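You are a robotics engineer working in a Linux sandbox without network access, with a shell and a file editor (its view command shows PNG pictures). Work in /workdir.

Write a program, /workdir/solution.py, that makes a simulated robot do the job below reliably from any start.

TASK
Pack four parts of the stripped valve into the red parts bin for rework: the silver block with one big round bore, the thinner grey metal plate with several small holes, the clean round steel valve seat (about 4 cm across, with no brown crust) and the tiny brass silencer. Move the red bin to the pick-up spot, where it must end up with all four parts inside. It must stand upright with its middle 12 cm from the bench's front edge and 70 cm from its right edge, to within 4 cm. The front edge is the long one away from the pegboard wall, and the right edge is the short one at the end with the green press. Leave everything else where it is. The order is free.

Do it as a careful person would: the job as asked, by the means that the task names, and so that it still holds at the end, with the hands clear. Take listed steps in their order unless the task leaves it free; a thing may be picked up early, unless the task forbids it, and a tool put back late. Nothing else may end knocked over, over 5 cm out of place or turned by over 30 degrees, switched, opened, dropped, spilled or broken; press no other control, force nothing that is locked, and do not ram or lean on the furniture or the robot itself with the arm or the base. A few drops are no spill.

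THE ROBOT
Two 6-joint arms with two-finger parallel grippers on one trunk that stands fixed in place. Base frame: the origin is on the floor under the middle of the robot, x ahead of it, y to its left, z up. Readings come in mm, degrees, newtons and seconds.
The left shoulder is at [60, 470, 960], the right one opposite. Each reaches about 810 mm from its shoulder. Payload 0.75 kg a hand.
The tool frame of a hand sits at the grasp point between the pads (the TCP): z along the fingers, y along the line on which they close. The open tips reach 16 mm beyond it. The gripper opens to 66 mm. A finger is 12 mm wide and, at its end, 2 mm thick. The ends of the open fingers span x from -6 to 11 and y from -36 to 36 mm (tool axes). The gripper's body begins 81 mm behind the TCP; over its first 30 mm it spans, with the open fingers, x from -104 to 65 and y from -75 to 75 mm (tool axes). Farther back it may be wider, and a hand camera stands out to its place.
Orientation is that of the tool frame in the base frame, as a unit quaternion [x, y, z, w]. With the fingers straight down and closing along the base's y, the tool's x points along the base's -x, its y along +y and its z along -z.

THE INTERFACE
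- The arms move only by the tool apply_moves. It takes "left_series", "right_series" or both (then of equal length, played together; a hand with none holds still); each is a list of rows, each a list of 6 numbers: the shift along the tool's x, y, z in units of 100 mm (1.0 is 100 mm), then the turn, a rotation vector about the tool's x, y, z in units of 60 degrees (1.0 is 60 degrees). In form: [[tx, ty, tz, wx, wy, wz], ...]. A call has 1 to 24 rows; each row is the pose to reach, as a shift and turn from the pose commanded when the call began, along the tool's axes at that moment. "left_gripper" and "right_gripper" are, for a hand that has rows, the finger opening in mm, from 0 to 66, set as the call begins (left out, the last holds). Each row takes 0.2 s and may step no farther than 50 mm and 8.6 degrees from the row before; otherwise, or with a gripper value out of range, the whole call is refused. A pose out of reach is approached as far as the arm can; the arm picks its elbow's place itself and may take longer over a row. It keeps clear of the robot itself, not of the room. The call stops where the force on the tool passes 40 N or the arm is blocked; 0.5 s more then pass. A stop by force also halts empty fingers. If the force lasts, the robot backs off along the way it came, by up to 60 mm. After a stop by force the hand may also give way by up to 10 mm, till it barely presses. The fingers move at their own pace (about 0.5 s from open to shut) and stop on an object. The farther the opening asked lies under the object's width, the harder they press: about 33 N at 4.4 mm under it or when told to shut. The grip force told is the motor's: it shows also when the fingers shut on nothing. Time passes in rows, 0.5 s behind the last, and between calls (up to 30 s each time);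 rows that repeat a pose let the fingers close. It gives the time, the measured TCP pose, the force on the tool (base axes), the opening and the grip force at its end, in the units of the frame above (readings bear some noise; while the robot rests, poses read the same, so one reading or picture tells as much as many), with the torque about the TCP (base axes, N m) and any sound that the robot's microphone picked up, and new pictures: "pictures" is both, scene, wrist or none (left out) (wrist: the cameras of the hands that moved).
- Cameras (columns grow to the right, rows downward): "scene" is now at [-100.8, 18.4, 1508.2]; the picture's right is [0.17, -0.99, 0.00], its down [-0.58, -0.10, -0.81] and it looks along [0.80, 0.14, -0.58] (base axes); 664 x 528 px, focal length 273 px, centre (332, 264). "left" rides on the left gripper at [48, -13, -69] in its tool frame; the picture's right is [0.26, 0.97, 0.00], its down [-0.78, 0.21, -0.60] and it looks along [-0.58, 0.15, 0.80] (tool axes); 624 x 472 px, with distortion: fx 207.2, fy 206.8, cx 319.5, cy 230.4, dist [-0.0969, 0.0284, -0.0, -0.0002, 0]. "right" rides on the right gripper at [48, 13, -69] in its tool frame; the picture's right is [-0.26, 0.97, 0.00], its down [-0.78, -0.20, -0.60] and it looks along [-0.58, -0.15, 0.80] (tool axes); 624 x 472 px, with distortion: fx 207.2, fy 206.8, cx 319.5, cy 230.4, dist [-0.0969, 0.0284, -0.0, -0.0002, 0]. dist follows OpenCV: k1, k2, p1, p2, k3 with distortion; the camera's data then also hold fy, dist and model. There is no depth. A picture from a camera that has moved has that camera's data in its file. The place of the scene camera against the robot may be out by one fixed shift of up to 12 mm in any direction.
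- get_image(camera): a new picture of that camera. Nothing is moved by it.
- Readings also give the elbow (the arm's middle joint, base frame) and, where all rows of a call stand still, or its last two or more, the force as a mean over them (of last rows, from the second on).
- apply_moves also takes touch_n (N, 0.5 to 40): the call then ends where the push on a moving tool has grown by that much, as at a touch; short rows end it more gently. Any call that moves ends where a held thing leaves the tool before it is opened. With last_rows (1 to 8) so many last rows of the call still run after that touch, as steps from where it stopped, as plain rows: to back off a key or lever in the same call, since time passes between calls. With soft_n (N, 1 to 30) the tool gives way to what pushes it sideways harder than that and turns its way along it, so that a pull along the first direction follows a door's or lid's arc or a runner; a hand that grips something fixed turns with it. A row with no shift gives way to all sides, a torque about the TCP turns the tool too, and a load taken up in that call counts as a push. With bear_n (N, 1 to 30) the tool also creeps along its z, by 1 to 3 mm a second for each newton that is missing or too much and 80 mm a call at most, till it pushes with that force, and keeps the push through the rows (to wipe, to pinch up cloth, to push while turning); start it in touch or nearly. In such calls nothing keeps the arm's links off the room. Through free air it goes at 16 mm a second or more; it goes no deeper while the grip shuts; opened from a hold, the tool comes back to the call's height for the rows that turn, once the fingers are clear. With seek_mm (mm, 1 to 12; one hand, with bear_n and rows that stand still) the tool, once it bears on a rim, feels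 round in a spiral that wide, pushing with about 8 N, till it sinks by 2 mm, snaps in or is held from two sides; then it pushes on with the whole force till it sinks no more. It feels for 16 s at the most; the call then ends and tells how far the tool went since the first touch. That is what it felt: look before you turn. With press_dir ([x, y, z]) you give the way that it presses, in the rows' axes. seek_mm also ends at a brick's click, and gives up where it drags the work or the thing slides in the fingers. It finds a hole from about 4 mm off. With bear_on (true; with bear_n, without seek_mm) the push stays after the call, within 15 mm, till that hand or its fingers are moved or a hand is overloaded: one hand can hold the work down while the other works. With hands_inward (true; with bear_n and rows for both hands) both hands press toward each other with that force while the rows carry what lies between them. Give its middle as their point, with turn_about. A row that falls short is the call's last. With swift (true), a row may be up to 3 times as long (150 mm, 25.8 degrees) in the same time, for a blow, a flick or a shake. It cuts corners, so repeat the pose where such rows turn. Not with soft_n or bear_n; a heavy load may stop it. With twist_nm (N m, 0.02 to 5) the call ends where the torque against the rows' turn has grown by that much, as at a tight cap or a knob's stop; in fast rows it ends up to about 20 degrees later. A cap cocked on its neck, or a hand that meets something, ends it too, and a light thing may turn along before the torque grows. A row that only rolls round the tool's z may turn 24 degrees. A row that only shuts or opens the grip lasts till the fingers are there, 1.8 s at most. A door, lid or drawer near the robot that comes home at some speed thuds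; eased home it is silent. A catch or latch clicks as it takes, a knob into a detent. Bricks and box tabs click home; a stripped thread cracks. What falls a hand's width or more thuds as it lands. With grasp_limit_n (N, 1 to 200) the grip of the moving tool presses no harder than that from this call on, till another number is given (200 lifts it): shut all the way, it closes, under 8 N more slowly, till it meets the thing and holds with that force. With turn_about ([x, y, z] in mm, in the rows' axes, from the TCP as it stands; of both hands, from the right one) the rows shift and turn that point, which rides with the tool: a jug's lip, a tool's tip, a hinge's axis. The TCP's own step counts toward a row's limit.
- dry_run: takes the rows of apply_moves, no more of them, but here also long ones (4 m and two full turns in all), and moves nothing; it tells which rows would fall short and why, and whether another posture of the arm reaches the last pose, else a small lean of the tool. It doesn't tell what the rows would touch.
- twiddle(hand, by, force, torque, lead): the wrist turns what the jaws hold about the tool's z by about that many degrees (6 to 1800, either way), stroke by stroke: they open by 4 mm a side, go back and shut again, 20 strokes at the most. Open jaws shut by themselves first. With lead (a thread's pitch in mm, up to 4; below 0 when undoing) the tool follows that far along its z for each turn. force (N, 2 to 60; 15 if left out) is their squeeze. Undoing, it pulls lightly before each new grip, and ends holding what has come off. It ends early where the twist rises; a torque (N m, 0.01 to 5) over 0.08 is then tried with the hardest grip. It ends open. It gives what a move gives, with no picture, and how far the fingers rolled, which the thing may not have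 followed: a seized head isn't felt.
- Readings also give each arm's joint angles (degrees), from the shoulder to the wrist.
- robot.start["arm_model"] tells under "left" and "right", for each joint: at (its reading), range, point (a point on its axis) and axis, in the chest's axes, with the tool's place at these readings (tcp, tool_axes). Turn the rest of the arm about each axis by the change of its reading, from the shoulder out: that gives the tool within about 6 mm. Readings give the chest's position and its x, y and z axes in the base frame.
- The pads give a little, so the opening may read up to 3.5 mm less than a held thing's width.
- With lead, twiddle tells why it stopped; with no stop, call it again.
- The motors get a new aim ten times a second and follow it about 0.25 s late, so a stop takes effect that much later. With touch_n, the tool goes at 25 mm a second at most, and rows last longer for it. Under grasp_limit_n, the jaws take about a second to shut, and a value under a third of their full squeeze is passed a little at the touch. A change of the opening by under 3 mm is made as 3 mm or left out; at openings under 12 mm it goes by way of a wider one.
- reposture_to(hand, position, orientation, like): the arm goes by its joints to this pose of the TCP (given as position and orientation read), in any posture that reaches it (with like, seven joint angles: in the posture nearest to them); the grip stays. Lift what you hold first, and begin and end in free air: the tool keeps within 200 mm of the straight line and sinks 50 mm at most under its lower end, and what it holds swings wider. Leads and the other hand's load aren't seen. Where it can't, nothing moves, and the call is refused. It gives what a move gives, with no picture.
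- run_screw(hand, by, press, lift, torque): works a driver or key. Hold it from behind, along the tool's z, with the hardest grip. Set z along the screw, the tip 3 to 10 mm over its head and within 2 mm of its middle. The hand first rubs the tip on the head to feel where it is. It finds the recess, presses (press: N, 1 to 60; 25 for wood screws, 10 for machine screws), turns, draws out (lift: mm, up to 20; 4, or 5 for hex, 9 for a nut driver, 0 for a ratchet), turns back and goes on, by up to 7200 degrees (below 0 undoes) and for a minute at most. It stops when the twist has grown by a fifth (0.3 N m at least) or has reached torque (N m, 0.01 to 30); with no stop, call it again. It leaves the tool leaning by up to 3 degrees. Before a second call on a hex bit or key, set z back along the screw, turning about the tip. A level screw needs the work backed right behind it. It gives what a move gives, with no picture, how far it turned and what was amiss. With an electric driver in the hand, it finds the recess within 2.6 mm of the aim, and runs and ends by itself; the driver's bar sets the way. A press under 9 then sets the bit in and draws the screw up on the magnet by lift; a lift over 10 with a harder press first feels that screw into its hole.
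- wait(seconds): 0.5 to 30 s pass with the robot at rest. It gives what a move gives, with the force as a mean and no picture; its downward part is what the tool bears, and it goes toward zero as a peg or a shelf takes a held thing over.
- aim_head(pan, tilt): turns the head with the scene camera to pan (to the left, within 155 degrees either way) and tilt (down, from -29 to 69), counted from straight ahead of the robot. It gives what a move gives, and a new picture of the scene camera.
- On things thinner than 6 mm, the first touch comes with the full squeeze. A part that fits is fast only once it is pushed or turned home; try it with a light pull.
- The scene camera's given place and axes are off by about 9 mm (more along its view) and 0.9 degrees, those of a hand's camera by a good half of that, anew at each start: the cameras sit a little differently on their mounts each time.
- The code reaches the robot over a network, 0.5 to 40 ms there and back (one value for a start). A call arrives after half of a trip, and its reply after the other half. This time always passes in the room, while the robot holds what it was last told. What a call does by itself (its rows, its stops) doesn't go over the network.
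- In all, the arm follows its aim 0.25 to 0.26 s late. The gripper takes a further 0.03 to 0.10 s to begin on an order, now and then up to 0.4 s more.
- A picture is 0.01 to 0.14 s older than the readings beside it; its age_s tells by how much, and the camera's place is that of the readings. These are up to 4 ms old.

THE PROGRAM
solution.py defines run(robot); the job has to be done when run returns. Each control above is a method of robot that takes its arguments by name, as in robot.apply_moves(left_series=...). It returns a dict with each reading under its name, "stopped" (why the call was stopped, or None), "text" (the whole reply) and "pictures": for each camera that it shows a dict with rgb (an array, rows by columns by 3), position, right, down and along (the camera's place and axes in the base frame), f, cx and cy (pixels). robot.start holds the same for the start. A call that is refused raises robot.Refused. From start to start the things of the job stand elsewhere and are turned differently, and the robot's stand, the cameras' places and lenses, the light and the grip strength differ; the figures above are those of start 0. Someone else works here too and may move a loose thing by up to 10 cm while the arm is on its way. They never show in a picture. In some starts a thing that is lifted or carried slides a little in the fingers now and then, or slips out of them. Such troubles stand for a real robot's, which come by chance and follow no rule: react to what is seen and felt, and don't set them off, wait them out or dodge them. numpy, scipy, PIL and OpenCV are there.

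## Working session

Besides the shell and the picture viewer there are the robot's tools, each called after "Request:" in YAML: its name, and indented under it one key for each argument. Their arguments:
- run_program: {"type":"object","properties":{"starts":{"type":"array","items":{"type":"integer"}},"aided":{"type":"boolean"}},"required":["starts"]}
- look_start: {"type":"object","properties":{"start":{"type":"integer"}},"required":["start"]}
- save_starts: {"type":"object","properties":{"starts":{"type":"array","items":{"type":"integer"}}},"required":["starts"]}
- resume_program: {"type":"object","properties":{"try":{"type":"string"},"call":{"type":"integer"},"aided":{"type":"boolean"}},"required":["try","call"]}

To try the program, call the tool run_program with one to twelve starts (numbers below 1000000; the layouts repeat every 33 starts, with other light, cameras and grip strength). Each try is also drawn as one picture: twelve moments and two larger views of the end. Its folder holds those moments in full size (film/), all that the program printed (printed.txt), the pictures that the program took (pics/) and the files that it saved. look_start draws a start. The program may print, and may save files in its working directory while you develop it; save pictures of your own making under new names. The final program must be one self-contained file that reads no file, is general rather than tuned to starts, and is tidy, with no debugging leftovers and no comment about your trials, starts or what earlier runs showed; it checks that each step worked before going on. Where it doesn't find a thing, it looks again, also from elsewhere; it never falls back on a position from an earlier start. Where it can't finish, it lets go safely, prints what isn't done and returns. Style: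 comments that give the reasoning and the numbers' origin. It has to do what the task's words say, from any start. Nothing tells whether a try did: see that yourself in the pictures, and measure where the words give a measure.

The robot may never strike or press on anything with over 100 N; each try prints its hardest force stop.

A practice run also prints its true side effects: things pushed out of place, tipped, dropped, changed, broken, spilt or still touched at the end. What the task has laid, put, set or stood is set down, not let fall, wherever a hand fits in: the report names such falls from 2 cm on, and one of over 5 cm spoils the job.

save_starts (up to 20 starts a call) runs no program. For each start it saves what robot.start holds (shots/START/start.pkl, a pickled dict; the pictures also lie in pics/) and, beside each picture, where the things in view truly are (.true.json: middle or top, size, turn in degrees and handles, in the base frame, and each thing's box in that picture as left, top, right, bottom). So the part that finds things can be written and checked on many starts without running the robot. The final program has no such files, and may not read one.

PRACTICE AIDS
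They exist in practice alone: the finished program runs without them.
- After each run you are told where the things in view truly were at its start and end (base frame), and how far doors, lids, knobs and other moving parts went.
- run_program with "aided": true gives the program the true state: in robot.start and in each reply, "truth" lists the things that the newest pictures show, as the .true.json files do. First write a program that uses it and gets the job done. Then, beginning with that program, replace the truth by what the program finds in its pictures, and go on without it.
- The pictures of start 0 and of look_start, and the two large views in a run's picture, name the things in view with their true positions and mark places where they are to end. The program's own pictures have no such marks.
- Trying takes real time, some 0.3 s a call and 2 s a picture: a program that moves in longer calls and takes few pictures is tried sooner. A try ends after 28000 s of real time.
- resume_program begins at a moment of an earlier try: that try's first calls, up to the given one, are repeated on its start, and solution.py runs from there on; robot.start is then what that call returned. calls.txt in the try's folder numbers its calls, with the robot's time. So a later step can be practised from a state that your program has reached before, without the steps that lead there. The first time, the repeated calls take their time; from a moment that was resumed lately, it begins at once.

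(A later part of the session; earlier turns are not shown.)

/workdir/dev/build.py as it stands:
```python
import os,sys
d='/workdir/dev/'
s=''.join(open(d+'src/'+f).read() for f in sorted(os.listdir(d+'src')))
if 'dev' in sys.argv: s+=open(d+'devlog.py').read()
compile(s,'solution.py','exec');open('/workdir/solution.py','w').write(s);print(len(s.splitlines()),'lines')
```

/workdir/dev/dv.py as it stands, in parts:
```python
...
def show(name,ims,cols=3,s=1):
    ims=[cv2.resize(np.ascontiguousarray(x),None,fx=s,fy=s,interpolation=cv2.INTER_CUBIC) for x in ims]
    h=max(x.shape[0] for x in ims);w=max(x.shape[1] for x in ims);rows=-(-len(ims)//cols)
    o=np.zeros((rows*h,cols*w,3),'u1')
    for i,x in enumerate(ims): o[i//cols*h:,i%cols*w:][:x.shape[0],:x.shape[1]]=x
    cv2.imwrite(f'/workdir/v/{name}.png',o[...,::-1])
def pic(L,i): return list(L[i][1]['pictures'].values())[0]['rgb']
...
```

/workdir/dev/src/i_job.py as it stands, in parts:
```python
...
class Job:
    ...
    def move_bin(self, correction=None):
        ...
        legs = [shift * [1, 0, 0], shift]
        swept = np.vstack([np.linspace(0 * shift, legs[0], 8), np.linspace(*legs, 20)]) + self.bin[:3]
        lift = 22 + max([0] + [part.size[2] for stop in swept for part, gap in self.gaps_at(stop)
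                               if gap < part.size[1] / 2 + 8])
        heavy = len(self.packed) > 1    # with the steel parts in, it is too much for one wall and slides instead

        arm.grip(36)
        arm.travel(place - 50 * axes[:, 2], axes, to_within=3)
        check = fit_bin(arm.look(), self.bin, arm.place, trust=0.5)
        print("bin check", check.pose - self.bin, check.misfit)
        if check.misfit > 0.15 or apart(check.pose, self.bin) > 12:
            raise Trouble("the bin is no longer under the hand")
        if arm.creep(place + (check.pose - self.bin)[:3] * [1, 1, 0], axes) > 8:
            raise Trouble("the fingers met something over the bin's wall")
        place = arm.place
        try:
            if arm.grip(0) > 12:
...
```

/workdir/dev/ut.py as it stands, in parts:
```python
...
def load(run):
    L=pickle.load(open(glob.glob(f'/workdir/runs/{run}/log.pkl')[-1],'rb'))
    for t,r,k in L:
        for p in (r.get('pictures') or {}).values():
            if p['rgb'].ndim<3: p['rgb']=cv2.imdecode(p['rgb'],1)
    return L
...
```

```bash
cd /workdir/dev; sed -i 's/trust=0.5/trust=0.15/g' src/i_job.py; python build.py dev; cat devlog.py; cat cl.py dv.py ut.py; ls /workdir/runs | tail -5
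```

```text
1337 lines


# ---- dev wrapper
import sys as _sys, pickle as _pk, traceback as _tb, builtins as _bi
np.set_printoptions(precision=1,suppress=True,linewidth=200)
_LOG=[];_OUT=[];_run=run
def print(*a,**k):
    s=' '.join(f'{x:.2f}' if isinstance(x,(float,np.floating)) else str(x) for x in a)
    _OUT.append(f'[{len(_LOG)-1}] '+s)
    if a and isinstance(a[0],str) and a[0][:4].lower() in('trou','not ','done'): _bi.print(_OUT[-1][:130])
class _Rob:
    def __init__(s,r): s.r=r;s.start=r.start;s.Refused=r.Refused;_LOG.append(('start',dict(r.start),{}))
    def __getattr__(s,n):
        def f(**kw):
            rep=getattr(s.r,n)(**kw);fr=_sys._getframe(1);st=[]
            while fr and fr.f_code.co_name!='run':
                st.append(fr.f_code.co_name);me=fr.f_locals.get('self');fr=fr.f_back
                if type(me).__name__=='Job': _Rob.job=me
            j=_Rob.job;d=dict(rep)
            if n=='get_image':
                d={**j.link.readings,**d};a=j.left if kw['camera']=='left' else j.right
                kw=dict(kw,shift=a.camera_shift,load=None,held=j.held and (j.held.part.name,j.held.anchor),bin=j.bin)
            _LOG.append(('/'.join(x for x in st[::-1] if x not in('call','send','glide','nudge','next_step','<listcomp>')),d,kw));return rep
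        return f
def run(robot):
    try: _run(_Rob(robot))
    except Exception: _bi.print(_tb.format_exc()[-700:])
    finally:
        j=_Rob.job
        if j.bench: print('bench',j.bench.corner,j.bench.mount,'cams',j.left.camera_shift,j.left.camera_fit,j.right.camera_shift,j.right.camera_fit)
        for t,r,k in _LOG:
            for p in (r.get('pictures') or {}).values(): p['rgb']=cv2.imencode('.png',p['rgb'])[1] if p['rgb'].ndim==3 else p['rgb']
        _pk.dump(_LOG,open('log.pkl','wb'));open('out.txt','w').write('\n'.join(_OUT)+'\n')
from dv import *
L=load(sys.argv[1]);a=int(sys.argv[2]) if len(sys.argv)>2 else 0;b=int(sys.argv[3]) if len(sys.argv)>3 else 999
for i,(t,r,k) in enumerate(L):
    if not a<=i<=b: continue
    h='left' if 'left_series' in k or k.get('camera')=='left' else 'right'
    s=k.get(h+'_series')
    p,R=rpose(r,h); yaw,lean=yaw_and_lean(R)
    print(i,f"{r['t']:.0f}",t[-38:],h[0],p,f'{yaw:.0f}',lean[:2],f"w{r[h+'_grip_width']:.1f}",'F',np.array(r[h+'_force']).round(),(len(s),(np.array(s[-1][:3])*100).round().tolist()) if s else '',str(r.get('stopped'))[:40] if r.get('stopped') else '')
import os
from ut import *
exec(''.join(open(f'/workdir/dev/src/{f}').read() for f in sorted(os.listdir('/workdir/dev/src'))),globals())
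np.set_printoptions(precision=1,suppress=True,linewidth=190)
def rpose(r,h): return np.array(r[h+'_position']),Rot.from_quat(r[h+'_orientation']).as_matrix()
def toolview(r,h):
    v=View(r['pictures'][h]);p,R=rpose(r,h);v.place=R.T@(v.place-p);v.axes=R.T@v.axes;return v
def wcal(L,h):
    vs=[toolview(r,h) for t,r,k in L if h in r.get('pictures',{}) and t!='start' and r.get(h+'_grip_width',0)>64]
    v=vs[0]; v.tones=np.max([x.tones for x in vs[:3]],0);a=np.arange(-14,14.1,2)
    sh=fingertip_shape(65.9,v.place); q,_=sh.best(v,grid(a,a,a,[0]),2);return -sh.refine(v,q,0)[:3]@v.axes
def wview(r,h,c):
    v=View(r['pictures'][h]).moved(c);p,R=rpose(r,h);v.rgb=r['pictures'][h]['rgb'].astype('f4')
    for s in(-1,1): v.hide(finger_outline(s,r[h+'_grip_width'])@R.T+p)
    return v
def tr(r,n): 
    t=[t for t in r['truth'] if t['name']==n and 'centre' in t]; return np.r_[t[0]['centre'][:2],880,t[0]['yaw']] if t else None
def dp(a,b,per=360): d=a-b;d[3]=wrap(d[3],per);return d
def rview(L,i):
    t,r,k=L[i];h=k['camera'];v=wview(r,h,k['shift']);p,R=rpose(r,h)
    if k['load'] is not None: v.hide(k['load']@R.T+p)
    return v
def show(name,ims,cols=3,s=1):
    ims=[cv2.resize(np.ascontiguousarray(x),None,fx=s,fy=s,interpolation=cv2.INTER_CUBIC) for x in ims]
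    h=max(x.shape[0] for x in ims);w=max(x.shape[1] for x in ims);rows=-(-len(ims)//cols)
    o=np.zeros((rows*h,cols*w,3),'u1')
    for i,x in enumerate(ims): o[i//cols*h:,i%cols*w:][:x.shape[0],:x.shape[1]]=x
    cv2.imwrite(f'/workdir/v/{name}.png',o[...,::-1])
def pic(L,i): return list(L[i][1]['pictures'].values())[0]['rgb']
def top(v,mid,reach,step=.5,z=880): return np.nan_to_num(v.sample(v.rgb,sheet(mid,reach,step,z)))[::-1,::-1].astype('u1')
import pickle,cv2,numpy as np,sys,json,glob
from mont import mont
from truecam import proj,corners
from scipy.spatial.transform import Rotation as Rot
def load(run):
    L=pickle.load(open(glob.glob(f'/workdir/runs/{run}/log.pkl')[-1],'rb'))
    for t,r,k in L:
        for p in (r.get('pictures') or {}).values():
            if p['rgb'].ndim<3: p['rgb']=cv2.imdecode(p['rgb'],1)
    return L
def truth0(s):
    th={}
    for c in ['scene','left','right']:
        for t in json.load(open(f'/workdir/shots/{s%33}/pics/000_{c}.true.json'))['things']:
            if t['name']=='dispensing valve body' and t['name'] in th and th[t['name']]['centre'][0]<t['centre'][0]: continue
            th[t['name']+('_top' if 'top' in t else '')]=t
    return th
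def ortho(c,x0,x1,y0,y1,res,z=880):
    X,Y=np.meshgrid(np.arange(x1,x0,-res),np.arange(y1,y0,-res),indexing='ij')
    u=proj(c,np.dstack([X,Y,np.full_like(X,z,dtype=float)])).astype('f4')
    return cv2.remap(c['rgb'][...,::-1],u[...,0],u[...,1],cv2.INTER_CUBIC)
010_start9
011_start9
012_start1
012_start9
013_start1
```

Request:
run_program:
  starts: [1,2,4,5]
  aided: true

```text
start 1: the program ran to its end; ended at 577 s after 478 calls; force stops 1, the hardest at 40 N; side effects: none; picture: runs/014_start1/film.png
truly, at the start (base frame, mm): valve seat middle [467.0, 209.0, 899.0], turned 124.0 degrees; rework bin top [377.0, -85.0, 884.0], turned 111.0 degrees; cylinder block middle [382.0, 53.0, 894.0], turned 39.0 degrees; manifold plate middle [408.0, 156.0, 888.0], turned 174.0 degrees; rework bin middle [377.0, -85.0, 920.0], turned 111.0 degrees; workbench top top [580.0, 50.0, 880.0], turned -90.0 degrees; dust cap middle [555.0, -255.0, 948.0], turned -86.0 degrees; dispensing valve body middle [554.0, -255.0, 916.0], turned -86.0 degrees; dust cap middle [650.0, -260.0, 948.0], turned -97.0 degrees; gland nut middle [603.0, 164.0, 891.0], turned to 0.0 degrees (shut 0.0, open 360.0); coil connector middle [609.0, 187.0, 891.0], turned -88.0 degrees; dispensing valve body middle [649.0, -260.0, 916.0], turned -97.0 degrees; hex key middle [545.0, -420.0, 881.0], turned -85.0 degrees; measure button middle [565.0, 355.0, 918.0], slid to -0.0 (shut 0.0, open 3.0)
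truly, at the end (base frame, mm): valve seat middle [320.0, -293.0, 903.0], turned -124.0 degrees; rework bin top [369.0, -284.0, 884.0], turned 112.0 degrees; cylinder block middle [372.0, -305.0, 898.0], turned 23.0 degrees; manifold plate middle [409.0, -271.0, 892.0], turned -156.0 degrees; rework bin middle [369.0, -284.0, 920.0], turned 112.0 degrees; workbench top top [580.0, 50.0, 880.0], turned -90.0 degrees; test record slip middle [325.0, -816.0, 881.0], its own corners [[275.0, -782.0, 880.0], [275.0, -850.0, 880.0], [375.0, -850.0, 880.0], [375.0, -782.0, 880.0]], 100% lying open; blue rag middle [379.0, -643.0, 881.0], its own corners [[241.0, -526.0, 881.0], [257.0, -764.0, 881.0], [500.0, -752.0, 881.0], [485.0, -514.0, 882.0]], 100% lying open; test record slip middle [329.0, -888.0, 881.0], its own corners [[279.0, -854.0, 880.0], [279.0, -922.0, 880.0], [379.0, -922.0, 880.0], [379.0, -854.0, 880.0]], 100% lying open; ink pad middle [435.0, -845.0, 886.0], turned -88.0 degrees; test record slip middle [325.0, -960.0, 881.0], its own corners [[275.0, -926.0, 880.0], [275.0, -994.0, 881.0], [375.0, -994.0, 880.0], [375.0, -926.0, 880.0]], 100% lying open; rubber stamp middle [440.0, -945.0, 918.0], turned -90.0 degrees; stem guide block middle [545.0, -780.0, 895.0], turned -82.0 degrees; cross screwdriver middle [555.0, -620.0, 895.0], turned 86.0 degrees
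truly, parts that move: gland nut turns from 0 (shut) to 360 (open) degrees: 0 at the start, 0 to 0 on the way, 0 at the end; measure button slides from 0 (shut) to 3 (open) mm: -0 at the start, -0 to -0 on the way, -0 at the end; vice jaw slides from 0 (shut) to 80 (open) mm: 0 at the start, 0 to 0 on the way, 0 at the end; vice screw bar turns from 0 (shut) to 200 (open) degrees: 0 at the start, 0 to 0 on the way, 0 at the end; bronze bush slides from 0 (shut) to 10 (open) mm: 0 at the start, 0 to 0 on the way, 0 at the end; parts scale tare button slides from 0 (shut) to 2 (open) mm: -0 at the start, -0 to -0 on the way, -0 at the end; coil tester switch turns from -25 (shut) to 25 (open) degrees: -25 at the start, -25 to -25 on the way, -25 at the end; clamp pad slides from 0 (shut) to 3 (open) mm: -0 at the start, -0 to -0 on the way, -0 at the end
[186] trouble: stopped in row 1 (left hand): the force on the tool passed its limit at 40 N (the readings are from after the stop)
[374] trouble: the seat is no longer under the hand
[478] done ['silencer', 'plate', 'block', 'seat']

start 2: the program ran to its end; ended at 727 s after 553 calls; force stops 0; side effects: none; picture: runs/014_start2/film.png
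truly, at the start (base frame, mm): valve seat middle [456.0, 121.0, 899.0], turned -92.0 degrees; rework bin top [393.0, -7.0, 884.0], turned 6.0 degrees; brass silencer middle [454.0, -130.0, 886.0], turned 18.0 degrees; cylinder block middle [304.0, 171.0, 894.0], turned 173.0 degrees; manifold plate middle [391.0, 348.0, 888.0], turned 163.0 degrees; rework bin middle [393.0, -7.0, 920.0], turned 6.0 degrees; workbench top top [580.0, 100.0, 880.0], turned -90.0 degrees; dust cap middle [555.0, -205.0, 948.0], turned -86.0 degrees; dispensing valve body middle [554.0, -205.0, 916.0], turned -86.0 degrees; gland nut middle [603.0, 214.0, 891.0], turned to 0.0 degrees (shut 0.0, open 360.0); coil connector middle [609.0, 237.0, 891.0], turned -88.0 degrees; grease brush middle [600.0, 335.0, 883.0], turned 2.0 degrees; dust cap middle [650.0, -210.0, 948.0], turned -97.0 degrees; solenoid valve middle [665.0, 233.0, 891.0], turned -88.0 degrees
truly, at the end (base frame, mm): valve seat middle [456.0, 121.0, 899.0], turned -92.0 degrees; rework bin top [368.0, -242.0, 884.0], turned 7.0 degrees; cylinder block middle [350.0, -240.0, 898.0], turned 97.0 degrees; manifold plate middle [371.0, -284.0, 892.0], turned 97.0 degrees; rework bin middle [368.0, -242.0, 920.0], turned 7.0 degrees; workbench top top [580.0, 100.0, 880.0], turned -90.0 degrees; test record slip middle [325.0, -766.0, 881.0], its own corners [[275.0, -732.0, 880.0], [275.0, -800.0, 880.0], [375.0, -800.0, 880.0], [375.0, -732.0, 880.0]], 100% lying open; blue rag middle [379.0, -593.0, 881.0], its own corners [[241.0, -476.0, 881.0], [257.0, -714.0, 881.0], [500.0, -702.0, 881.0], [485.0, -464.0, 882.0]], 100% lying open; test record slip middle [329.0, -838.0, 881.0], its own corners [[279.0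, -804.0, 880.0], [279.0, -872.0, 880.0], [379.0, -872.0, 880.0], [379.0, -804.0, 880.0]], 100% lying open; ink pad middle [435.0, -795.0, 886.0], turned -88.0 degrees; test record slip middle [325.0, -910.0, 881.0], its own corners [[275.0, -876.0, 880.0], [275.0, -944.0, 881.0], [375.0, -944.0, 880.0], [375.0, -876.0, 880.0]], 100% lying open; rubber stamp middle [440.0, -895.0, 918.0], turned -90.0 degrees; stem guide block middle [545.0, -730.0, 895.0], turned -82.0 degrees; bronze bush middle [540.0, -815.0, 912.0], slid to 0.0 (shut 0.0, open 10.0); stem guide block middle [540.0, -815.0, 895.0], turned -96.0 degrees; solenoid coil middle [540.0, 575.0, 895.0], turned -80.0 degrees
truly, parts that move: gland nut turns from 0 (shut) to 360 (open) degrees: 0 at the start, 0 to 0 on the way, 0 at the end; vice jaw slides from 0 (shut) to 80 (open) mm: 0 at the start, 0 to 0 on the way, 0 at the end; parts scale tare button slides from 0 (shut) to 2 (open) mm: -0 at the start, -0 to -0 on the way, -0 at the end; bronze bush slides from 0 (shut) to 10 (open) mm: 0 at the start, 0 to 0 on the way, 0 at the end; measure button slides from 0 (shut) to 3 (open) mm: -0 at the start, -0 to -0 on the way, -0 at the end; coil tester switch turns from -25 (shut) to 25 (open) degrees: -25 at the start, -25 to -25 on the way, -25 at the end; vice screw bar turns from 0 (shut) to 200 (open) degrees: 0 at the start, 0 to 0 on the way, 0 at the end; clamp pad slides from 0 (shut) to 3 (open) mm: -0 at the start, -0 to -0 on the way, -0 at the end
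[68] trouble: the silencer is not where it was
[231] trouble: stopped in row 3 (left hand): the held thing left the tool; the commanded pose is now the measured one
[297] trouble: the bin is no longer under the hand
[352] trouble: the bin is no longer under the hand
[532] trouble: the seat is no longer under the hand
[541] trouble: the seat is no longer under the hand
[551] trouble: the seat is no longer under the hand
[553] not done ['silencer', 'plate', 'block']

start 4: the program ran to its end; ended at 766 s after 643 calls; force stops 0; side effects: seat is still touched; picture: runs/014_start4/film.png
truly, at the start (base frame, mm): valve seat middle [415.0, 159.0, 899.0], turned 110.0 degrees; rework bin top [291.0, -41.0, 884.0], turned -18.0 degrees; brass silencer middle [396.0, -168.0, 886.0], turned -88.0 degrees; cylinder block middle [274.0, 257.0, 894.0], turned 46.0 degrees; manifold plate middle [436.0, 305.0, 888.0], turned 43.0 degrees; rework bin middle [291.0, -41.0, 920.0], turned -18.0 degrees; workbench top top [530.0, 150.0, 880.0], turned -90.0 degrees; dust cap middle [505.0, -155.0, 948.0], turned -86.0 degrees; dispensing valve body middle [504.0, -155.0, 916.0], turned -86.0 degrees; gland nut middle [553.0, 264.0, 891.0], turned to 0.0 degrees (shut 0.0, open 360.0); coil connector middle [559.0, 287.0, 891.0], turned -88.0 degrees; dust cap middle [600.0, -160.0, 948.0], turned -97.0 degrees; dispensing valve body middle [599.0, -160.0, 916.0], turned -97.0 degrees; measure button middle [515.0, 455.0, 918.0], slid to -0.0 (shut 0.0, open 3.0); solenoid valve middle [615.0, 283.0, 891.0], turned -88.0 degrees; grease brush middle [550.0, 385.0, 883.0], turned 2.0 degrees
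truly, at the end (base frame, mm): valve seat middle [193.0, -682.0, 1132.0], turned 29.0 degrees; rework bin top [318.0, -185.0, 884.0], turned -16.0 degrees; cylinder block middle [300.0, -177.0, 898.0], turned -105.0 degrees; manifold plate middle [304.0, -226.0, 892.0], turned -102.0 degrees; rework bin middle [318.0, -185.0, 920.0], turned -16.0 degrees; workbench top top [530.0, 150.0, 880.0], turned -90.0 degrees; test record slip middle [275.0, -716.0, 881.0], its own corners [[225.0, -682.0, 880.0], [225.0, -750.0, 880.0], [325.0, -750.0, 880.0], [325.0, -682.0, 880.0]], 100% lying open; test record slip middle [279.0, -788.0, 881.0], its own corners [[229.0, -754.0, 880.0], [229.0, -822.0, 880.0], [329.0, -822.0, 880.0], [329.0, -754.0, 880.0]], 100% lying open; ink pad middle [385.0, -745.0, 886.0], turned -88.0 degrees; test record slip middle [275.0, -860.0, 881.0], its own corners [[225.0, -826.0, 880.0], [225.0, -894.0, 881.0], [325.0, -894.0, 880.0], [325.0, -826.0, 880.0]], 100% lying open; blue rag middle [329.0, -543.0, 881.0], its own corners [[191.0, -426.0, 881.0], [207.0, -664.0, 881.0], [450.0, -652.0, 881.0], [435.0, -414.0, 882.0]], 100% lying open; rubber stamp middle [390.0, -845.0, 918.0], turned -90.0 degrees; solenoid coil middle [490.0, 625.0, 895.0], turned -80.0 degrees; stem guide block middle [495.0, -680.0, 895.0], turned -82.0 degrees; stem guide block middle [490.0, -765.0, 895.0], turned -96.0 degrees; coil tester switch middle [478.0, 525.0, 892.0], turned to -25.0 degrees (shut -25.0, open 25.0)
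truly, parts that move: gland nut turns from 0 (shut) to 360 (open) degrees: 0 at the start, 0 to 0 on the way, 0 at the end; measure button slides from 0 (shut) to 3 (open) mm: -0 at the start, -0 to -0 on the way, -0 at the end; parts scale tare button slides from 0 (shut) to 2 (open) mm: -0 at the start, -0 to -0 on the way, -0 at the end; vice jaw slides from 0 (shut) to 80 (open) mm: 0 at the start, 0 to 0 on the way, 0 at the end; bronze bush slides from 0 (shut) to 10 (open) mm: 0 at the start, 0 to 0 on the way, 0 at the end; coil tester switch turns from -25 (shut) to 25 (open) degrees: -25 at the start, -25 to -25 on the way, -25 at the end; clamp pad slides from 0 (shut) to 3 (open) mm: -0 at the start, -0 to -0 on the way, -0 at the end; tester power switch turns from -25 (shut) to 25 (open) degrees: -25 at the start, -25 to -25 on the way, -25 at the end
[197] trouble: something lies under the plate
[238] trouble: the bin is no longer under the hand
[369] trouble: the fingers met something beside the block
[495] trouble: the fingers met something beside the seat
[523] trouble: the bin is no longer under the hand
[584] trouble: the bin is no longer under the hand
[641] trouble: the bin is no longer under the hand
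[643] not done ['silencer', 'plate', 'block']

start 5: the program ran to its end; ended at 163 s after 124 calls; force stops 0; side effects: none; picture: runs/014_start5/film.png
truly, at the start (base frame, mm): valve seat middle [415.0, 171.0, 899.0], turned -9.0 degrees; rework bin top [336.0, -3.0, 884.0], turned 97.0 degrees; brass silencer middle [356.0, -247.0, 886.0], turned 6.0 degrees; cylinder block middle [355.0, 131.0, 894.0], turned 166.0 degrees; manifold plate middle [284.0, 303.0, 888.0], turned 115.0 degrees; rework bin middle [336.0, -3.0, 920.0], turned 97.0 degrees; workbench top top [530.0, 100.0, 880.0], turned -90.0 degrees; dust cap middle [505.0, -205.0, 948.0], turned -86.0 degrees; dispensing valve body middle [504.0, -205.0, 916.0], turned -86.0 degrees; gland nut middle [553.0, 214.0, 891.0], turned to 0.0 degrees (shut 0.0, open 360.0); dust cap middle [600.0, -210.0, 948.0], turned -97.0 degrees; coil connector middle [559.0, 237.0, 891.0], turned -88.0 degrees; dispensing valve body middle [599.0, -210.0, 916.0], turned -97.0 degrees; piston middle [631.0, 121.0, 894.0], turned 96.0 degrees; solenoid valve middle [615.0, 233.0, 891.0], turned -88.0 degrees; grease brush middle [550.0, 335.0, 883.0], turned 2.0 degrees
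truly, at the end (base frame, mm): valve seat middle [415.0, 171.0, 899.0], turned -9.0 degrees; rework bin top [305.0, -96.0, 884.0], turned 95.0 degrees; cylinder block middle [355.0, 131.0, 894.0], turned 166.0 degrees; manifold plate middle [284.0, 303.0, 888.0], turned 115.0 degrees; rework bin middle [305.0, -96.0, 920.0], turned 95.0 degrees; workbench top top [530.0, 100.0, 880.0], turned -90.0 degrees; test record slip middle [275.0, -766.0, 881.0], its own corners [[225.0, -732.0, 880.0], [225.0, -800.0, 880.0], [325.0, -800.0, 880.0], [325.0, -732.0, 880.0]], 100% lying open; blue rag middle [329.0, -593.0, 881.0], its own corners [[191.0, -476.0, 881.0], [207.0, -714.0, 881.0], [450.0, -702.0, 881.0], [435.0, -464.0, 882.0]], 100% lying open; test record slip middle [279.0, -838.0, 881.0], its own corners [[229.0, -804.0, 880.0], [229.0, -872.0, 880.0], [329.0, -872.0, 880.0], [329.0, -804.0, 880.0]], 100% lying open; ink pad middle [385.0, -795.0, 886.0], turned -88.0 degrees; test record slip middle [275.0, -910.0, 881.0], its own corners [[225.0, -876.0, 880.0], [225.0, -944.0, 881.0], [325.0, -944.0, 880.0], [325.0, -876.0, 880.0]], 100% lying open; rubber stamp middle [390.0, -895.0, 918.0], turned -90.0 degrees; bronze bush middle [495.0, -730.0, 912.0], slid to 0.0 (shut 0.0, open 10.0); parts scale tare button middle [479.0, 705.0, 899.0], slid to -0.0 (shut 0.0, open 2.0); stem guide block middle [495.0, -730.0, 895.0], turned -82.0 degrees; stem guide block middle [490.0, -815.0, 895.0], turned -96.0 degrees
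truly, parts that move: gland nut turns from 0 (shut) to 360 (open) degrees: 0 at the start, 0 to 0 on the way, 0 at the end; vice jaw slides from 0 (shut) to 80 (open) mm: 0 at the start, 0 to 0 on the way, 0 at the end; coil tester switch turns from -25 (shut) to 25 (open) degrees: -25 at the start, -25 to -25 on the way, -25 at the end; bronze bush slides from 0 (shut) to 10 (open) mm: 0 at the start, 0 to 0 on the way, 0 at the end; parts scale tare button slides from 0 (shut) to 2 (open) mm: -0 at the start, -0 to -0 on the way, -0 at the end; measure button slides from 0 (shut) to 3 (open) mm: -0 at the start, -0 to -0 on the way, -0 at the end; clamp pad slides from 0 (shut) to 3 (open) mm: -0 at the start, -0 to -0 on the way, -0 at the end; clamp bar turns from -3 (shut) to 90 (open) degrees: 82 at the start, 82 to 82 on the way, 82 at the end
[74] trouble: the silencer is no longer under the hand
[82] trouble: the silencer is no longer under the hand
[90] trouble: the silencer is no longer under the hand
[98] trouble: the silencer is no longer under the hand
[106] trouble: the silencer is no longer under the hand
[114] trouble: the silencer is no longer under the hand
[122] trouble: the silencer is no longer under the hand
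[124] not done []
```

```bash
cd /workdir/runs; for r in 014_start1 014_start2; do echo == $r; cut -c1-170 $r/out.txt; done
```

```text
== 014_start1
[28] bin check [ 2.5  1.3 -0.5 -0.6] 0.03
[42] bin carry 0.03 2.30
[45] bin carry 0.03 2.30
[48] bin carry 0.04 2.30
[61] fetch silencer (9, 9, 11) [ 542.9 -207.4  880.     0. ] 0.38
[68] sight silencer [ 3.4 -6.5  0.   0. ] 0.47
[79] sight silencer [1.3 0.3 0.  0. ] 0.52
[79] off [-0.2  2.3  0. ]
[80] width 8.20
[88] pack [30.  4.  4. 90.] [-3.5 -2.7 -0.8 -0.2] 0.03 [-0.5 -3.1  0. ]
[110] short 0.62 [1.4 0.3 0.6]
[116] packed {'silencer': array([  26.1,    0.8,    4. , -107.7])}
[124] bin check [ 2.2  0.1  1.2 -0.3] 0.03
[138] bin carry 0.01 2.30
[141] bin carry 0.02 2.30
[144] bin carry 0.02 2.30
[163] fetch plate (38, 61, 17) [400.2 133.7 880.7 537.2] 0.97
[168] sight plate [   1.8   11.5   -0.3 -358.8] 0.91
[171] sight plate [0.5 0.3 2.5 1.2] 0.94
[180] sight plate [ 1.   2.9 -1.1  1. ] 0.88
[180] off [2.1 1.4 1. ]
[181] width 37.60
[186] trouble: stopped in row 1 (left hand): the force on the tool passed its limit at 40 N (the readings are from after the stop); the commanded pose is now the measured
[204] fetch plate (38, 61, 17) [335.6  -9.5 877.  154.2] 0.99
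[208] sight plate [ 4.  -0.8  2.4 -0.8] 0.99
[219] sight plate [ 1.7  0.4  0.2 -0.2] 0.88
[219] off [-0.3 -1.4 -1.8]
[220] width 38.00
[227] slid [ 0.2  0.4 -0.5] 0.46 0.76
[227] pack [  0. -40.   4.  90.] [-1.5  3.7 -0.6 -0.1] 0.02 [-1.8 -2.6  0. ]
[249] short -2.38 [-0.3 -1.1 -2.4]
[255] packed {'silencer': array([  25.7,    0.6,    4. , -108.4]), 'plate': array([ -4.2, -39.3,   4. ,  91.4])}
[260] fetch block (38, 60, 29) [371.3  33.1 887.5 221.2] 0.94
[265] sight block [   3.7    8.7   -7.5 -178.6] 0.94
[267] sight block [0.5 0.5 0.9 0. ] 0.95
[278] sight block [  1.1   3.5   0.2 362.2] 0.79
[278] off [ 1.9  2.7 -1. ]
[279] width 38.00
[294] fetch block (38, 60, 29) [335.8   1.4 879.4  27.6] 0.86
[299] sight block [ 2.  -1.9  1.3  0.6] 0.94
[313] sight block [  2.2  -0.1  -0.5 359.8] 0.79
[313] off [ 1.7 -0.4 -1.5]
[314] width 38.00
[320] slid [-0.1  0.5 -0.8] -0.39 0.68
[320] pack [-18.   6.   4.  90.] [-0.4 -0.1  0.1 -0.3] 0.03 [-1.4 -1.6  0. ]
[342] short -1.53 [ 1.4 -0.8 -1.5]
[348] packed {'silencer': array([  25.5,    1.3,    4. , -108.2]), 'plate': array([ -3.8, -40.2,   4. ,  92. ]), 'block': array([-19.8,   8.5,   4. ,  90.8])}
[353] fetch seat (36, 36, 39) [464.4 188.8 878.1   0. ] 0.98
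[357] sight seat [-1.5  9.6  2.   0. ] 0.99
[362] sight seat [ 0.9 -0.3  1.4  0. ] 0.99
[374] sight seat [-3.6 -3.5  2.2  0. ] 0.49
[374] trouble: the seat is no longer under the hand
[378] fetch seat (36, 36, 39) [464.5 189.2 876.8   0. ] 0.98
[384] sight seat [-0.4  9.4  2.4  0. ] 1.00
[387] sight seat [ 0.3 -0.4  1.7  0. ] 0.98
[399] sight seat [-1.1  4.   1.2  0. ] 0.87
[399] off [3.6 2.3 0.3]
[400] width 34.30
[415] fetch seat (36, 36, 39) [335.3   2.2 876.6   0. ] 0.96
[421] sight seat [ 2.8 -1.7  4.8  0. ] 0.98
[432] sight seat [3.1 0.1 0.6 0. ] 0.76
[432] off [-2.6 -1.8 -3.5]
[433] width 35.00
[439] slid [ 7.8  1.8 -0.3] 71.70 0.62
[439] pack [  3.  48.   4. 180.] [ 0.2 -0.4 -0.8 -1. ] 0.03 [ 2.4 -1.3  0. ]
[459] short 18.97 [-1.7  2.8 19. ]
[469] short 5.64 [ 1.7 -0.8  5.6]
[476] packed {'silencer': array([  26. ,    1.2,    4. , -108.3]), 'plate': array([ -3.5, -40. ,   4. ,  91.7]), 'block': array([-19.5,   6.2,   4. , 270.7]), 'seat': arr
[478] bin at [119.4 709.2]
[478] done ['silencer', 'plate', 'block', 'seat']
[478] bench [ 248. -986.  880.   -0.] (array([ 6.5,  2.2, -1.3]), array([ 0.5, -0.3,  0.7])) cams [-2.8  1.5  0.9] 0.87 [-7.5 -7.9 12.5] 0.87
== 014_start2
[29] bin check [-2.   1.2 -0.6 -0.3] 0.04
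[43] bin carry 0.00 2.30
[47] bin carry 0.00 2.30
[50] bin carry 0.01 2.30
[68] trouble: the silencer is not where it was
[81] bin check [-2.2  2.5 -1.  -0.1] 0.04
[95] bin carry 0.02 2.30
[98] bin carry 0.02 2.30
[101] bin carry 0.02 2.30
[117] fetch silencer (9, 9, 11) [ 456.  -128.1  880.     0. ] 0.40
[121] sight silencer [-0.8  0.3  0.   0. ] 0.55
[132] sight silencer [-0.2 -0.1  0.   0. ] 0.55
[132] off [ 0.3 -0.8  0. ]
[133] width 8.30
[139] pack [30.  4.  4. 90.] [-0.2  1.3 -0.8 -0.1] 0.02 [-0.   0.1  0. ]
[160] short -0.30 [-0.  -0.1 -0.3]
[166] packed {'silencer': array([28.4,  3.7,  4. , -7.1])}
[174] bin check [-2.4  2.2 -0.8 -0. ] 0.04
[188] bin carry 0.01 2.30
[191] bin carry 0.03 2.30
[194] bin carry 0.03 2.30
[212] fetch plate (38, 61, 17) [385.7 354.1 879.3 522.8] 0.99
[217] sight plate [   2.4   -3.5   -0.3 -359.8] 0.98
[226] sight plate [ 1.8 -0.1  1.3  0.8] 0.93
[226] off [ 0.   2.1 -1.8]
[227] width 37.60
[231] trouble: stopped in row 3 (left hand): the held thing left the tool; the commanded pose is now the measured one
[237] fetch plate (38, 61, 17) [365.7 262.  876.  152.6] 1.00
[242] sight plate [  1.6  -3.4   4.1 360. ] 0.96
[252] sight plate [   1.4   -1.1   -0.2 -360. ] 0.89
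[252] off [0.4 2.2 0.4]
[253] width 37.60
[274] fetch plate (38, 61, 17) [336.1 -18.8 878.8 489.2] 0.98
[281] sight plate [-0.4 -0.4  0.3 -0.2] 0.99
[290] sight plate [-0.  -0.1  0.6  0.4] 0.93
[290] off [-0.3  1.2  0.5]
[291] width 37.60
[297] slid [ 0.4 -0.   0. ] 0.26 0.79
[297] pack [  0. -42.   4.  90.] [-1.4 -1.  -0.4  0.3] 1.00 [ 0.1 -0.4  0. ]
[297] trouble: the bin is no longer under the hand
[330] fetch plate (38, 61, 17) [419.7 -72.9 877.5 473.6] 0.99
[335] sight plate [-4.  -1.7  3.4  0.6] 0.97
[345] sight plate [-0.2 -0.1  0.   0. ] 0.92
[345] off [ 0.2  1.6 -0.8]
[346] width 37.60
[352] slid [1.1 0.  0. ] 0.00 0.71
[352] pack [  0. -42.   4.  90.] [ 0.1 -0.7 -0.6  0.2] 1.00 [0.  0.1 0. ]
[352] trouble: the bin is no longer under the hand
[385] fetch plate (38, 61, 17) [420.9 -73.4 880.  653.2] 0.99
[390] sight plate [-3.7 -1.2 -0.3  0.2] 0.96
[400] sight plate [  -0.1    0.1   -0.2 -360.2] 0.93
[400] off [-1.3  0.7  1.3]
[401] width 37.60
[409] slid [ 0.6 -0.1  0.4] -0.77 0.76
[409] pack [  0. -42.   4.  90.] [-0.2 -0.1 -0.5  0.1] 0.03 [-0.  -0.2  0. ]
[431] short -1.96 [ 0.4  0.3 -2. ]
[437] packed {'silencer': array([28.7,  4.2,  4. , -7.7]), 'plate': array([ -1.1, -40.6,   4. , 450.5])}
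[442] fetch block (38, 60, 29) [304.6 183.6 881.3 172.6] 0.91
[447] sight block [ 1.3 -4.9 -1.3 -0.2] 0.90
[457] sight block [  1.2  -1.8  -0.2 180.2] 0.88
[457] off [-2.2  1.7 -0.1]
[458] width 37.60
[472] fetch block (38, 60, 29) [332.5 -20.  880.6 163.8] 0.90
[477] sight block [ -0.7   0.1  -1.2 179.8] 0.94
[487] sight block [-0.3  0.3  0.2  0. ] 0.81
[487] off [-1.1  0.2  1.1]
[488] width 37.60
[494] slid [ 1.8  0.1 -1. ] 0.52 0.72
[494] pack [-18.   6.   4.  90.] [-0.4 -0.5 -0.9  0.2] 0.04 [ 0.2 -0.2  0. ]
[516] short -1.08 [ 1.9  0.1 -1.1]
[522] packed {'silencer': array([27.7,  4.2,  4. , -7.6]), 'plate': array([ -1.3, -40.6,   4. , 450.4]), 'block': array([-17.1,   5. ,   4. , 270. ])}
[527] fetch seat (36, 36, 39) [453.9 131.1 879.4   0. ] 0.98
[532] sight seat [-4.8  5.1 -7.3  0. ] 0.55
[532] trouble: the seat is no longer under the hand
[536] fetch seat (36, 36, 39) [454.7 131.5 879.4   0. ] 0.98
[541] sight seat [ -5.3   0.5 -17.4   0. ] 0.55
[541] trouble: the seat is no longer under the hand
[545] fetch seat (36, 36, 39) [454.8 131.4 878.8   0. ] 0.87
[551] sight seat [ -4.    1.  -14.6   0. ] 0.55
[551] trouble: the seat is no longer under the hand
[553] not done ['silencer', 'plate', 'block']
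[553] bench [ 244.  -944.5  880.     0. ] (array([2.4, 8.2, 2.1]), array([-0.2, -0.2,  0.1])) cams [-2.9  2.3 -1.5] 0.85 [-9.4 -1.   6.7] 0.85
```

```bash
cd /workdir/runs; for r in 014_start4; do echo == $r; cut -c1-170 $r/out.txt; done; head -12 014_start5/out.txt | cut -c1-170; tail -1 014_start5/out.txt
```

```text
== 014_start4
[31] bin check [-0.   0.5 -1.2 -0. ] 0.06
[47] bin carry 0.00 2.60
[50] bin carry 0.01 2.60
[54] bin carry 0.01 2.60
[70] fetch silencer (9, 9, 11) [ 389.  -166.4  880.     0. ] 0.52
[74] sight silencer [ 6.  -1.3  0.   0. ] 0.58
[85] sight silencer [ 1.6 -0.8  0.   0. ] 0.57
[85] off [-0.9 -1.6 -0. ]
[86] width 9.30
[92] pack [30.  4.  4. 90.] [ 1.6 -1.9 -0.4 -0.3] 0.02 [ 0.  -2.8  0. ]
[116] short -0.95 [ 0.4  0.7 -1. ]
[122] packed {'silencer': array([  26.6,    6.1,    4. , -346.8])}
[129] bin check [ 1.7  2.2 -2.3 -0.2] 0.06
[144] bin carry 0.00 2.60
[147] bin carry 0.01 2.60
[150] bin carry 0.01 2.60
[168] fetch plate (38, 61, 17) [437.7 308.1 878.7  44.8] 0.97
[173] sight plate [-0.1 -3.9  0.6  0. ] 0.92
[182] sight plate [-0.7 -0.2  0.2 -0.6] 0.91
[182] off [-0.2  0.4 -1.5]
[183] width 37.80
[197] trouble: something lies under the plate
[217] fetch plate (38, 61, 17) [332.  -13.4 878.8 369.8] 0.99
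[222] sight plate [ 5.8  0.9  0.9 -1. ] 0.97
[232] sight plate [ 1.4 -0.9  0.4  0.6] 0.91
[232] off [ 0.9 -1.4 -2.6]
[233] width 37.80
[238] slid [-1.2 -0.4 -0.4] 0.03 0.78
[238] pack [  0. -40.   4.  90.] [ 0.2 -0.8 -0.7  0.1] 1.00 [-1.3 -2.7  0. ]
[238] trouble: the bin is no longer under the hand
[273] fetch plate (38, 61, 17) [342.  -13.1 877.5 269.8] 0.96
[279] sight plate [ 5.9 -0.1  1.2  0.2] 0.95
[288] sight plate [ 2.  -0.6  0.2  0.4] 0.93
[288] off [-3.4 -0.5  0.6]
[289] width 37.40
[294] slid [-0.3  0.  -0.6] -0.66 0.77
[294] pack [  0. -42.   4.  90.] [-0.6 -0.5 -0.7 -0.5] 0.02 [-1.5 -2.7  0. ]
[315] short -2.31 [ 0.3  1.1 -2.3]
[321] packed {'silencer': array([  27.1,    4.2,    4. , -348.3]), 'plate': array([ -3.3, -39.4,   4. , -90.5])}
[326] fetch block (38, 60, 29) [277.4 258.1 880.6 227.6] 0.91
[330] sight block [-1.6 -2.  -0.6  0. ] 0.91
[340] sight block [  -1.1   -0.6    0.2 -180. ] 0.90
[340] off [ 0.7 -1.5 -0.6]
[341] width 37.80
[354] fetch block (38, 60, 29) [330.6 -11.1 878.2 214.6] 0.92
[359] sight block [ 5.5  0.2  0.9 -0.8] 0.93
[369] trouble: the fingers met something beside the block
[373] fetch block (38, 60, 29) [331.1 -10.8 878.2 214.6] 0.94
[378] sight block [ 5.4 -0.2  1.5 -0.8] 0.88
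[391] sight block [ 1.  -0.6 -0.2  0. ] 0.85
[391] off [2.7 2.7 0.9]
[392] width 37.80
[398] slid [-0.9 -0.  -0.4] -0.84 0.73
[398] pack [-18.   6.   4.  90.] [ 2.4  0.1  0.1 -0.6] 0.03 [-1.4 -2.1  0. ]
[419] short -1.90 [ 1.6 -0.9 -1.9]
[425] packed {'silencer': array([  28.2,    5.1,    4. , -348.2]), 'plate': array([ -1.5, -41.9,   4. , 274.4]), 'block': array([ -19.2,    3.7,    4. , -270. ])}
[430] fetch seat (36, 36, 39) [418.6 160.  878.7   0. ] 0.96
[434] sight seat [-0.7 -2.8 -0.   0. ] 0.94
[448] sight seat [-0.3 -0.8  0.   0. ] 0.79
[448] off [-1.3 -0.2  1.5]
[449] width 35.80
[481] fetch seat (36, 36, 39) [331.3 -11.7 879.4   0. ] 0.95
[485] sight seat [5.3 0.5 0.3 0. ] 0.98
[495] trouble: the fingers met something beside the seat
[499] fetch seat (36, 36, 39) [332.  -11.1 878.2   0. ] 0.98
[503] sight seat [ 4.5 -0.2  1.3  0. ] 0.98
[515] sight seat [2.  0.  1.1 0. ] 0.90
[515] off [-1.5 -1.8 -0.9]
[516] width 35.20
[523] slid [-0.5 -1.3  2.6] 12.09 0.68
[523] pack [  3.  48.   4. 180.] [ 0.7 -0.2 -2.  -0.4] 1.00 [0.7 1.7 0. ]
[523] trouble: the bin is no longer under the hand
[557] fetch seat (36, 36, 39) [343.8 -12.1 872.9   0. ] 0.96
[561] sight seat [ 5.1 -1.6  5.2  0. ] 0.96
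[573] sight seat [ 0.9 -0.9  2.4  0. ] 0.87
[573] off [ 0.7 -1.1 -4.1]
[576] sight seat [-0.6  0.2  0.7  0. ] 0.92
[576] off [-0.2  0.4 -1.8]
[577] width 35.50
[584] slid [ 1.4 -0.9  0.2] 12.02 0.69
[584] pack [  3.  48.   4. 180.] [ 0.3 -0.  -1.6 -0.5] 1.00 [0.6 0.8 0. ]
[584] trouble: the bin is no longer under the hand
[618] fetch seat (36, 36, 39) [340.5 -14.4 878.2   0. ] 0.95
[622] sight seat [4.9 0.1 2.  0. ] 0.96
[634] sight seat [ 2.1 -0.4  0.   0. ] 0.88
[634] off [ 0.  -2.   0.1]
[635] width 35.80
[641] slid [-1.2 -0.9  0.6] 12.02 0.68
[641] pack [  3.  46.   4. 180.] [ 1.  -0.2 -1.1 -0.4] 1.00 [0.8 1.7 0. ]
[641] trouble: the bin is no longer under the hand
[643] not done ['silencer', 'plate', 'block']
[643] bench [ 193.  -883.5  880.    -0. ] (array([-4.3, -6.1,  2.1]), array([ 0.1, -0.3, -0.6])) cams [-1.3  0.2 -0.4] 0.82 [1.5 2.4 8. ] 0.86
[33] bin check [-2.3 -2.  -0.9  1. ] 0.02
[47] bin carry 0.00 2.30
[50] bin carry 0.00 2.30
[53] bin carry 0.00 2.30
[70] fetch silencer (9, 9, 11) [ 360.8 -265.9  880.     0. ] 0.45
[74] sight silencer None None
[74] trouble: the silencer is no longer under the hand
[78] fetch silencer (9, 9, 11) [ 361.6 -265.9  880.     0. ] 0.44
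[82] sight silencer None None
[82] trouble: the silencer is no longer under the hand
[86] fetch silencer (9, 9, 11) [ 361.  -266.1  880.     0. ] 0.45
[90] sight silencer None None
[124] bench [ 188.2 -941.2  880.    -0.1] (array([ 6. , -0.7,  2.1]), array([-0.2, -0.4,  0.4])) cams [-7.5 -0.5  2.7] 0.83 [ 6.6 -1.4 -2.6] 0.86
```

```bash
cd /workdir/dev; python cl.py 014_start1 180 192; python cl.py 014_start4 183 203; python cl.py 014_start4 359 370;  python cl.py 014_start4 485 496
cat > t1.py <<'E'
from dv import *
A=load('014_start1');B=load('014_start2');C=load('014_start5')
show('a',[pic(A,374),pic(B,532),pic(B,541),pic(C,70),pic(C,74),pic(B,68)],3,1)
E
python t1.py
```

```text
180 215 fetch/take/sight/look l [402.1 144.4 904.8] -90 [-0.2  0. ] w56.1 F [ 4. -4.  6.]  
181 217 fetch/take/grip l [402.3 144.6 904.5] -90 [-0.2  0. ] w37.6 F [ 7. -9. 12.] (3, [0.0, 0.0, 0.0]) 
182 218 fetch/take/carry/move l [402.4 144.9 920.7] -90 [0.2 0.4] w37.6 F [ -3.   2. -12.] (5, [-3.0, 3.0, -40.0]) 
183 219 fetch/hand_over/carry_over/carry/move l [401.5 145.6 957.5] -90 [0.2 0.2] w37.6 F [ -2.   1. -11.] (3, [0.0, -0.0, -35.0]) 
184 222 fetch/hand_over/carry_over/carry/move l [332.8 -20.4 957.6] -108 [0.8 0.1] w37.6 F [-16.  30.  -9.] (10, [-167.0, -73.0, 17.0]) 
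185 223 fetch/hand_over/creep l [333.1 -20.3 946.4] -107 [0.5 0.2] w37.6 F [ 18. -34.   5.] (2, [3.0, 2.0, -7.0]) 
186 224 fetch/hand_over/creep l [332.5 -19.5 946.9] -107 [0.6 0.3] w37.6 F [-15.  27. -10.] (2, [0.0, -0.0, 5.0]) stopped in row 1 (left hand): the force 
187 225 hand_over/carry_over/carry/move l [331.7 -20.1 943.8] -107 [1.1 0.5] w37.6 F [-13.  23.  -7.] (2, [-2.0, -1.0, 6.0]) 
188 226 hand_over/creep l [332.3 -19.7 931.5] -107 [0.9 0.7] w37.6 F [ 17. -32.   4.] (2, [3.0, 2.0, -7.0]) 
189 226 hand_over/creep l [331.2 -20.8 927.5] -108 [0.4 0. ] w37.6 F [  6. -10.  -5.] (2, [-2.0, -2.0, 5.0]) 
190 228 hand_over/creep l [331.8 -19.6 923.8] -107 [0.6 0.5] w37.6 F [ 3. -5.  3.] (4, [3.0, 1.0, 23.0]) 
191 229 hand_over/creep l [330.7 -20.3 917.7] -107 [0.8 0.3] w37.6 F [ 15. -23.  -1.] (3, [-2.0, -1.0, -13.0]) 
192 230 hand_over/creep l [331.7 -20.2 913.3] -108 [0.5 0.3] w37.6 F [ 17. -32.   4.] (2, [2.0, 2.0, 5.0]) 
183 210 fetch/take/grip l [437.8 302.3 899.8] -46 [0.3 0.4] w37.8 F [ 1. -0.  5.] (3, [0.0, 0.0, 0.0]) 
184 211 fetch/take/carry/move l [438.6 301.2 921.4] -46 [0.4 0.6] w37.8 F [ 3. -0. -8.] (5, [-4.0, 1.0, -38.0]) 
185 212 fetch/hand_over/carry_over/carry/move l [437.1 302.2 993.4] -46 [0.4 0.4] w37.8 F [-0.  0. -9.] (4, [1.0, -1.0, -73.0]) 
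186 216 fetch/hand_over/carry_over/carry/move l [334.1  -4.4 989.6] -82 [ 1.4 -0.3] w37.8 F [ 3. -5.  4.] (14, [-145.0, -289.0, 15.0]) 
187 217 fetch/hand_over/creep l [334.6  -4.7 977.6] -81 [1.5 0.4] w37.8 F [ 15. -27.   4.] (2, [2.0, 3.0, -7.0]) 
188 218 fetch/hand_over/creep l [334.8  -5.1 973.1] -82 [0.7 0.1] w37.8 F [ 18. -31.   6.] (2, [-1.0, 0.0, 5.0]) 
189 219 fetch/hand_over/creep l [335.5  -6.1 971.7] -82 [0.2 0.3] w37.8 F [ 11. -20.   3.] (2, [-1.0, 0.0, 5.0]) 
190 220 fetch/hand_over/creep l [335.4  -7.8 967.7] -82 [ 0.1 -0.1] w37.8 F [-6. 11. -2.] (4, [-4.0, -1.0, 18.0]) 
191 221 fetch/hand_over/creep l [335.   -8.2 965.7] -82 [0.6 0.4] w37.8 F [-16.  27. -10.] (2, [1.0, -1.0, 4.0]) 
192 222 fetch/hand_over/creep l [335.5  -7.9 955.9] -82 [1.  0.3] w37.8 F [  8. -12.   5.] (2, [0.0, 0.0, 7.0]) 
193 223 fetch/hand_over/creep l [337.   -8.3 949.8] -81 [0.9 0.3] w37.8 F [ 16. -29.   4.] (3, [0.0, 3.0, -9.0]) 
194 224 fetch/hand_over/creep l [336.6  -8.2 942.8] -82 [0.8 0.5] w37.8 F [  9. -16.  -2.] (2, [-1.0, 0.0, 5.0]) 
195 225 fetch/hand_over/creep l [336.8 -13.  943.7] -81 [-0.1 -0.2] w37.8 F [-14.  26.  -7.] (4, [-5.0, -2.0, 19.0]) 
196 226 fetch/hand_over/creep l [337.2 -12.4 941.9] -82 [0.4 0.3] w37.8 F [-13.  22.  -5.] (2, [1.0, 2.0, 3.0]) 
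197 227 fetch/hand_over/creep l [337.  -11.4 948.3] -82 [0.6 0.4] w37.8 F [-14.  22.  -6.] (1, [1.0, -0.0, -8.0]) 
198 228 hand_over/carry_over/carry/move l [338.2 -15.1 949. ] -82 [0.5 0.3] w37.8 F [-16.  27.  -7.] (2, [-6.0, -2.0, -0.0]) 
199 229 hand_over/creep l [338.7 -15.9 943.8] -82 [0.8 0.4] w37.8 F [ 4. -8.  5.] (2, [2.0, 2.0, 7.0]) 
200 230 hand_over/creep l [339.5 -16.6 941.8] -82 [0.5 0.4] w37.8 F [ 11. -20.   5.] (3, [0.0, 1.0, -10.0]) 
201 231 hand_over/creep l [339.4 -15.8 930. ] -82 [1.  0.5] w37.8 F [  7. -10.  -2.] (2, [-1.0, -2.0, 5.0]) 
202 232 hand_over/creep l [339.7 -15.5 921.1] -82 [1.  0.6] w37.8 F [ 17. -31.   3.] (2, [1.0, 3.0, 5.0]) 
203 233 hand_over/creep l [339.5 -15.5 916. ] -82 [0.8 0.5] w37.8 F [ 18. -31.   2.] (2, [-0.0, -1.0, 5.0]) 
359 433 fetch/take/sight/look r [328.8 -10.  945.8] 125 [ 0.1 -0.2] w55.4 F [15. 24.  3.]  
360 434 fetch/take/move r [335.1  -8.7 953.9] 123 [ 0.7 -0.2] w55.4 F [-13. -21.  -6.] (2, [5.0, -8.0, 11.0]) 
361 435 fetch/take/move r [334.4  -9.5 943.3] 124 [0.2 0. ] w55.4 F [3. 4. 6.] (2, [-1.0, 3.0, 13.0]) 
362 436 fetch/take/move r [335.4  -8.8 948.7] 124 [-0.3  0. ] w55.4 F [-13. -22.  -6.] (2, [-1.0, -2.0, -8.0]) 
363 437 fetch/take/move r [335.1 -10.  940.2] 124 [-0.4  0.2] w55.4 F [ 6. 10. -2.] (2, [3.0, 1.0, -9.0]) 
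364 438 fetch/take/creep r [335.4  -9.8 934. ] 123 [-0.1  0.1] w55.4 F [13. 23.  2.] (2, [-0.0, -0.0, 5.0]) 
365 439 fetch/take/creep r [334.6  -9.5 926.6] 124 [0.  0.3] w55.4 F [15. 24.  1.] (2, [-1.0, 0.0, 7.0]) 
366 440 fetch/take/creep r [334.8  -9.1 921.7] 124 [ 0.1 -0.2] w55.4 F [12. 19.  2.] (3, [-1.0, 1.0, 10.0]) 
367 441 fetch/take/creep r [335.1  -9.2 920.5] 124 [ 0.2 -0.1] w55.4 F [ -7. -10.   0.] (3, [2.0, -0.0, 15.0]) 
368 442 fetch/take/creep r [335.7  -9.4 918.9] 123 [-0.  -0.3] w55.4 F [-0. -3.  5.] (2, [-1.0, 0.0, 5.0]) 
369 442 fetch/take/creep r [334.8 -10.9 919.6] 123 [-0.5  0.1] w55.4 F [-10. -19.  -5.] (1, [0.0, 0.0, -7.0]) 
370 444 recover/rise/move r [ 331.5  -15.3 1038.5] 124 [ 0.3 -0.4] w55.4 F [-15. -24. -11.] (8, [3.0, 5.0, -115.0]) 
485 582 fetch/take/sight/look r [332.7 -10.  955.1] 60 [0.2 0.1] w53.8 F [2. 2. 6.]  
486 583 fetch/take/move r [337.3  -9.2 957.5] 60 [-0.2  0. ] w53.8 F [-14. -21.  -6.] (2, [-4.0, -8.0, -7.0]) 
487 584 fetch/take/creep r [337.3  -9.9 952. ] 59 [-0.4  0.2] w53.8 F [10. 19.  3.] (2, [1.0, 1.0, -7.0]) 
488 585 fetch/take/creep r [337.6 -10.1 944. ] 60 [-0.3  0.1] w53.8 F [14. 22.  4.] (2, [0.0, -0.0, 5.0]) 
489 586 fetch/take/creep r [337.2  -9.5 936. ] 61 [-0.1  0.2] w53.8 F [13. 24.  3.] (2, [0.0, -0.0, 5.0]) 
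490 587 fetch/take/creep r [337.   -9.9 929.4] 60 [-0.1  0.1] w53.8 F [16. 24.  1.] (2, [-0.0, 2.0, 5.0]) 
491 588 fetch/take/creep r [336.8  -9.9 923. ] 60 [0.1 0.1] w53.8 F [12. 20.  0.] (2, [0.0, -0.0, 7.0]) 
492 589 fetch/take/creep r [337.3 -10.  920.7] 60 [ 0.1 -0.4] w53.8 F [1. 0. 2.] (4, [1.0, -0.0, 19.0]) 
493 590 fetch/take/creep r [337.5  -9.9 919. ] 60 [ 0.2 -0.3] w53.8 F [1. 4. 6.] (2, [0.0, -2.0, 5.0]) 
494 591 fetch/take/creep r [338.   -9.6 916.6] 60 [ 0.3 -0.2] w53.8 F [2. 3. 6.] (2, [0.0, -0.0, 5.0]) 
495 592 fetch/take/creep r [337.3 -11.  919.3] 60 [-0.3 -0. ] w53.8 F [-12. -18.  -4.] (1, [-0.0, 0.0, -9.0]) 
496 594 recover/rise/move r [ 335.4  -16.  1036.2] 60 [0.3 0. ] w53.8 F [-16. -25. -12.] (8, [5.0, -0.0, -116.0]) 
```

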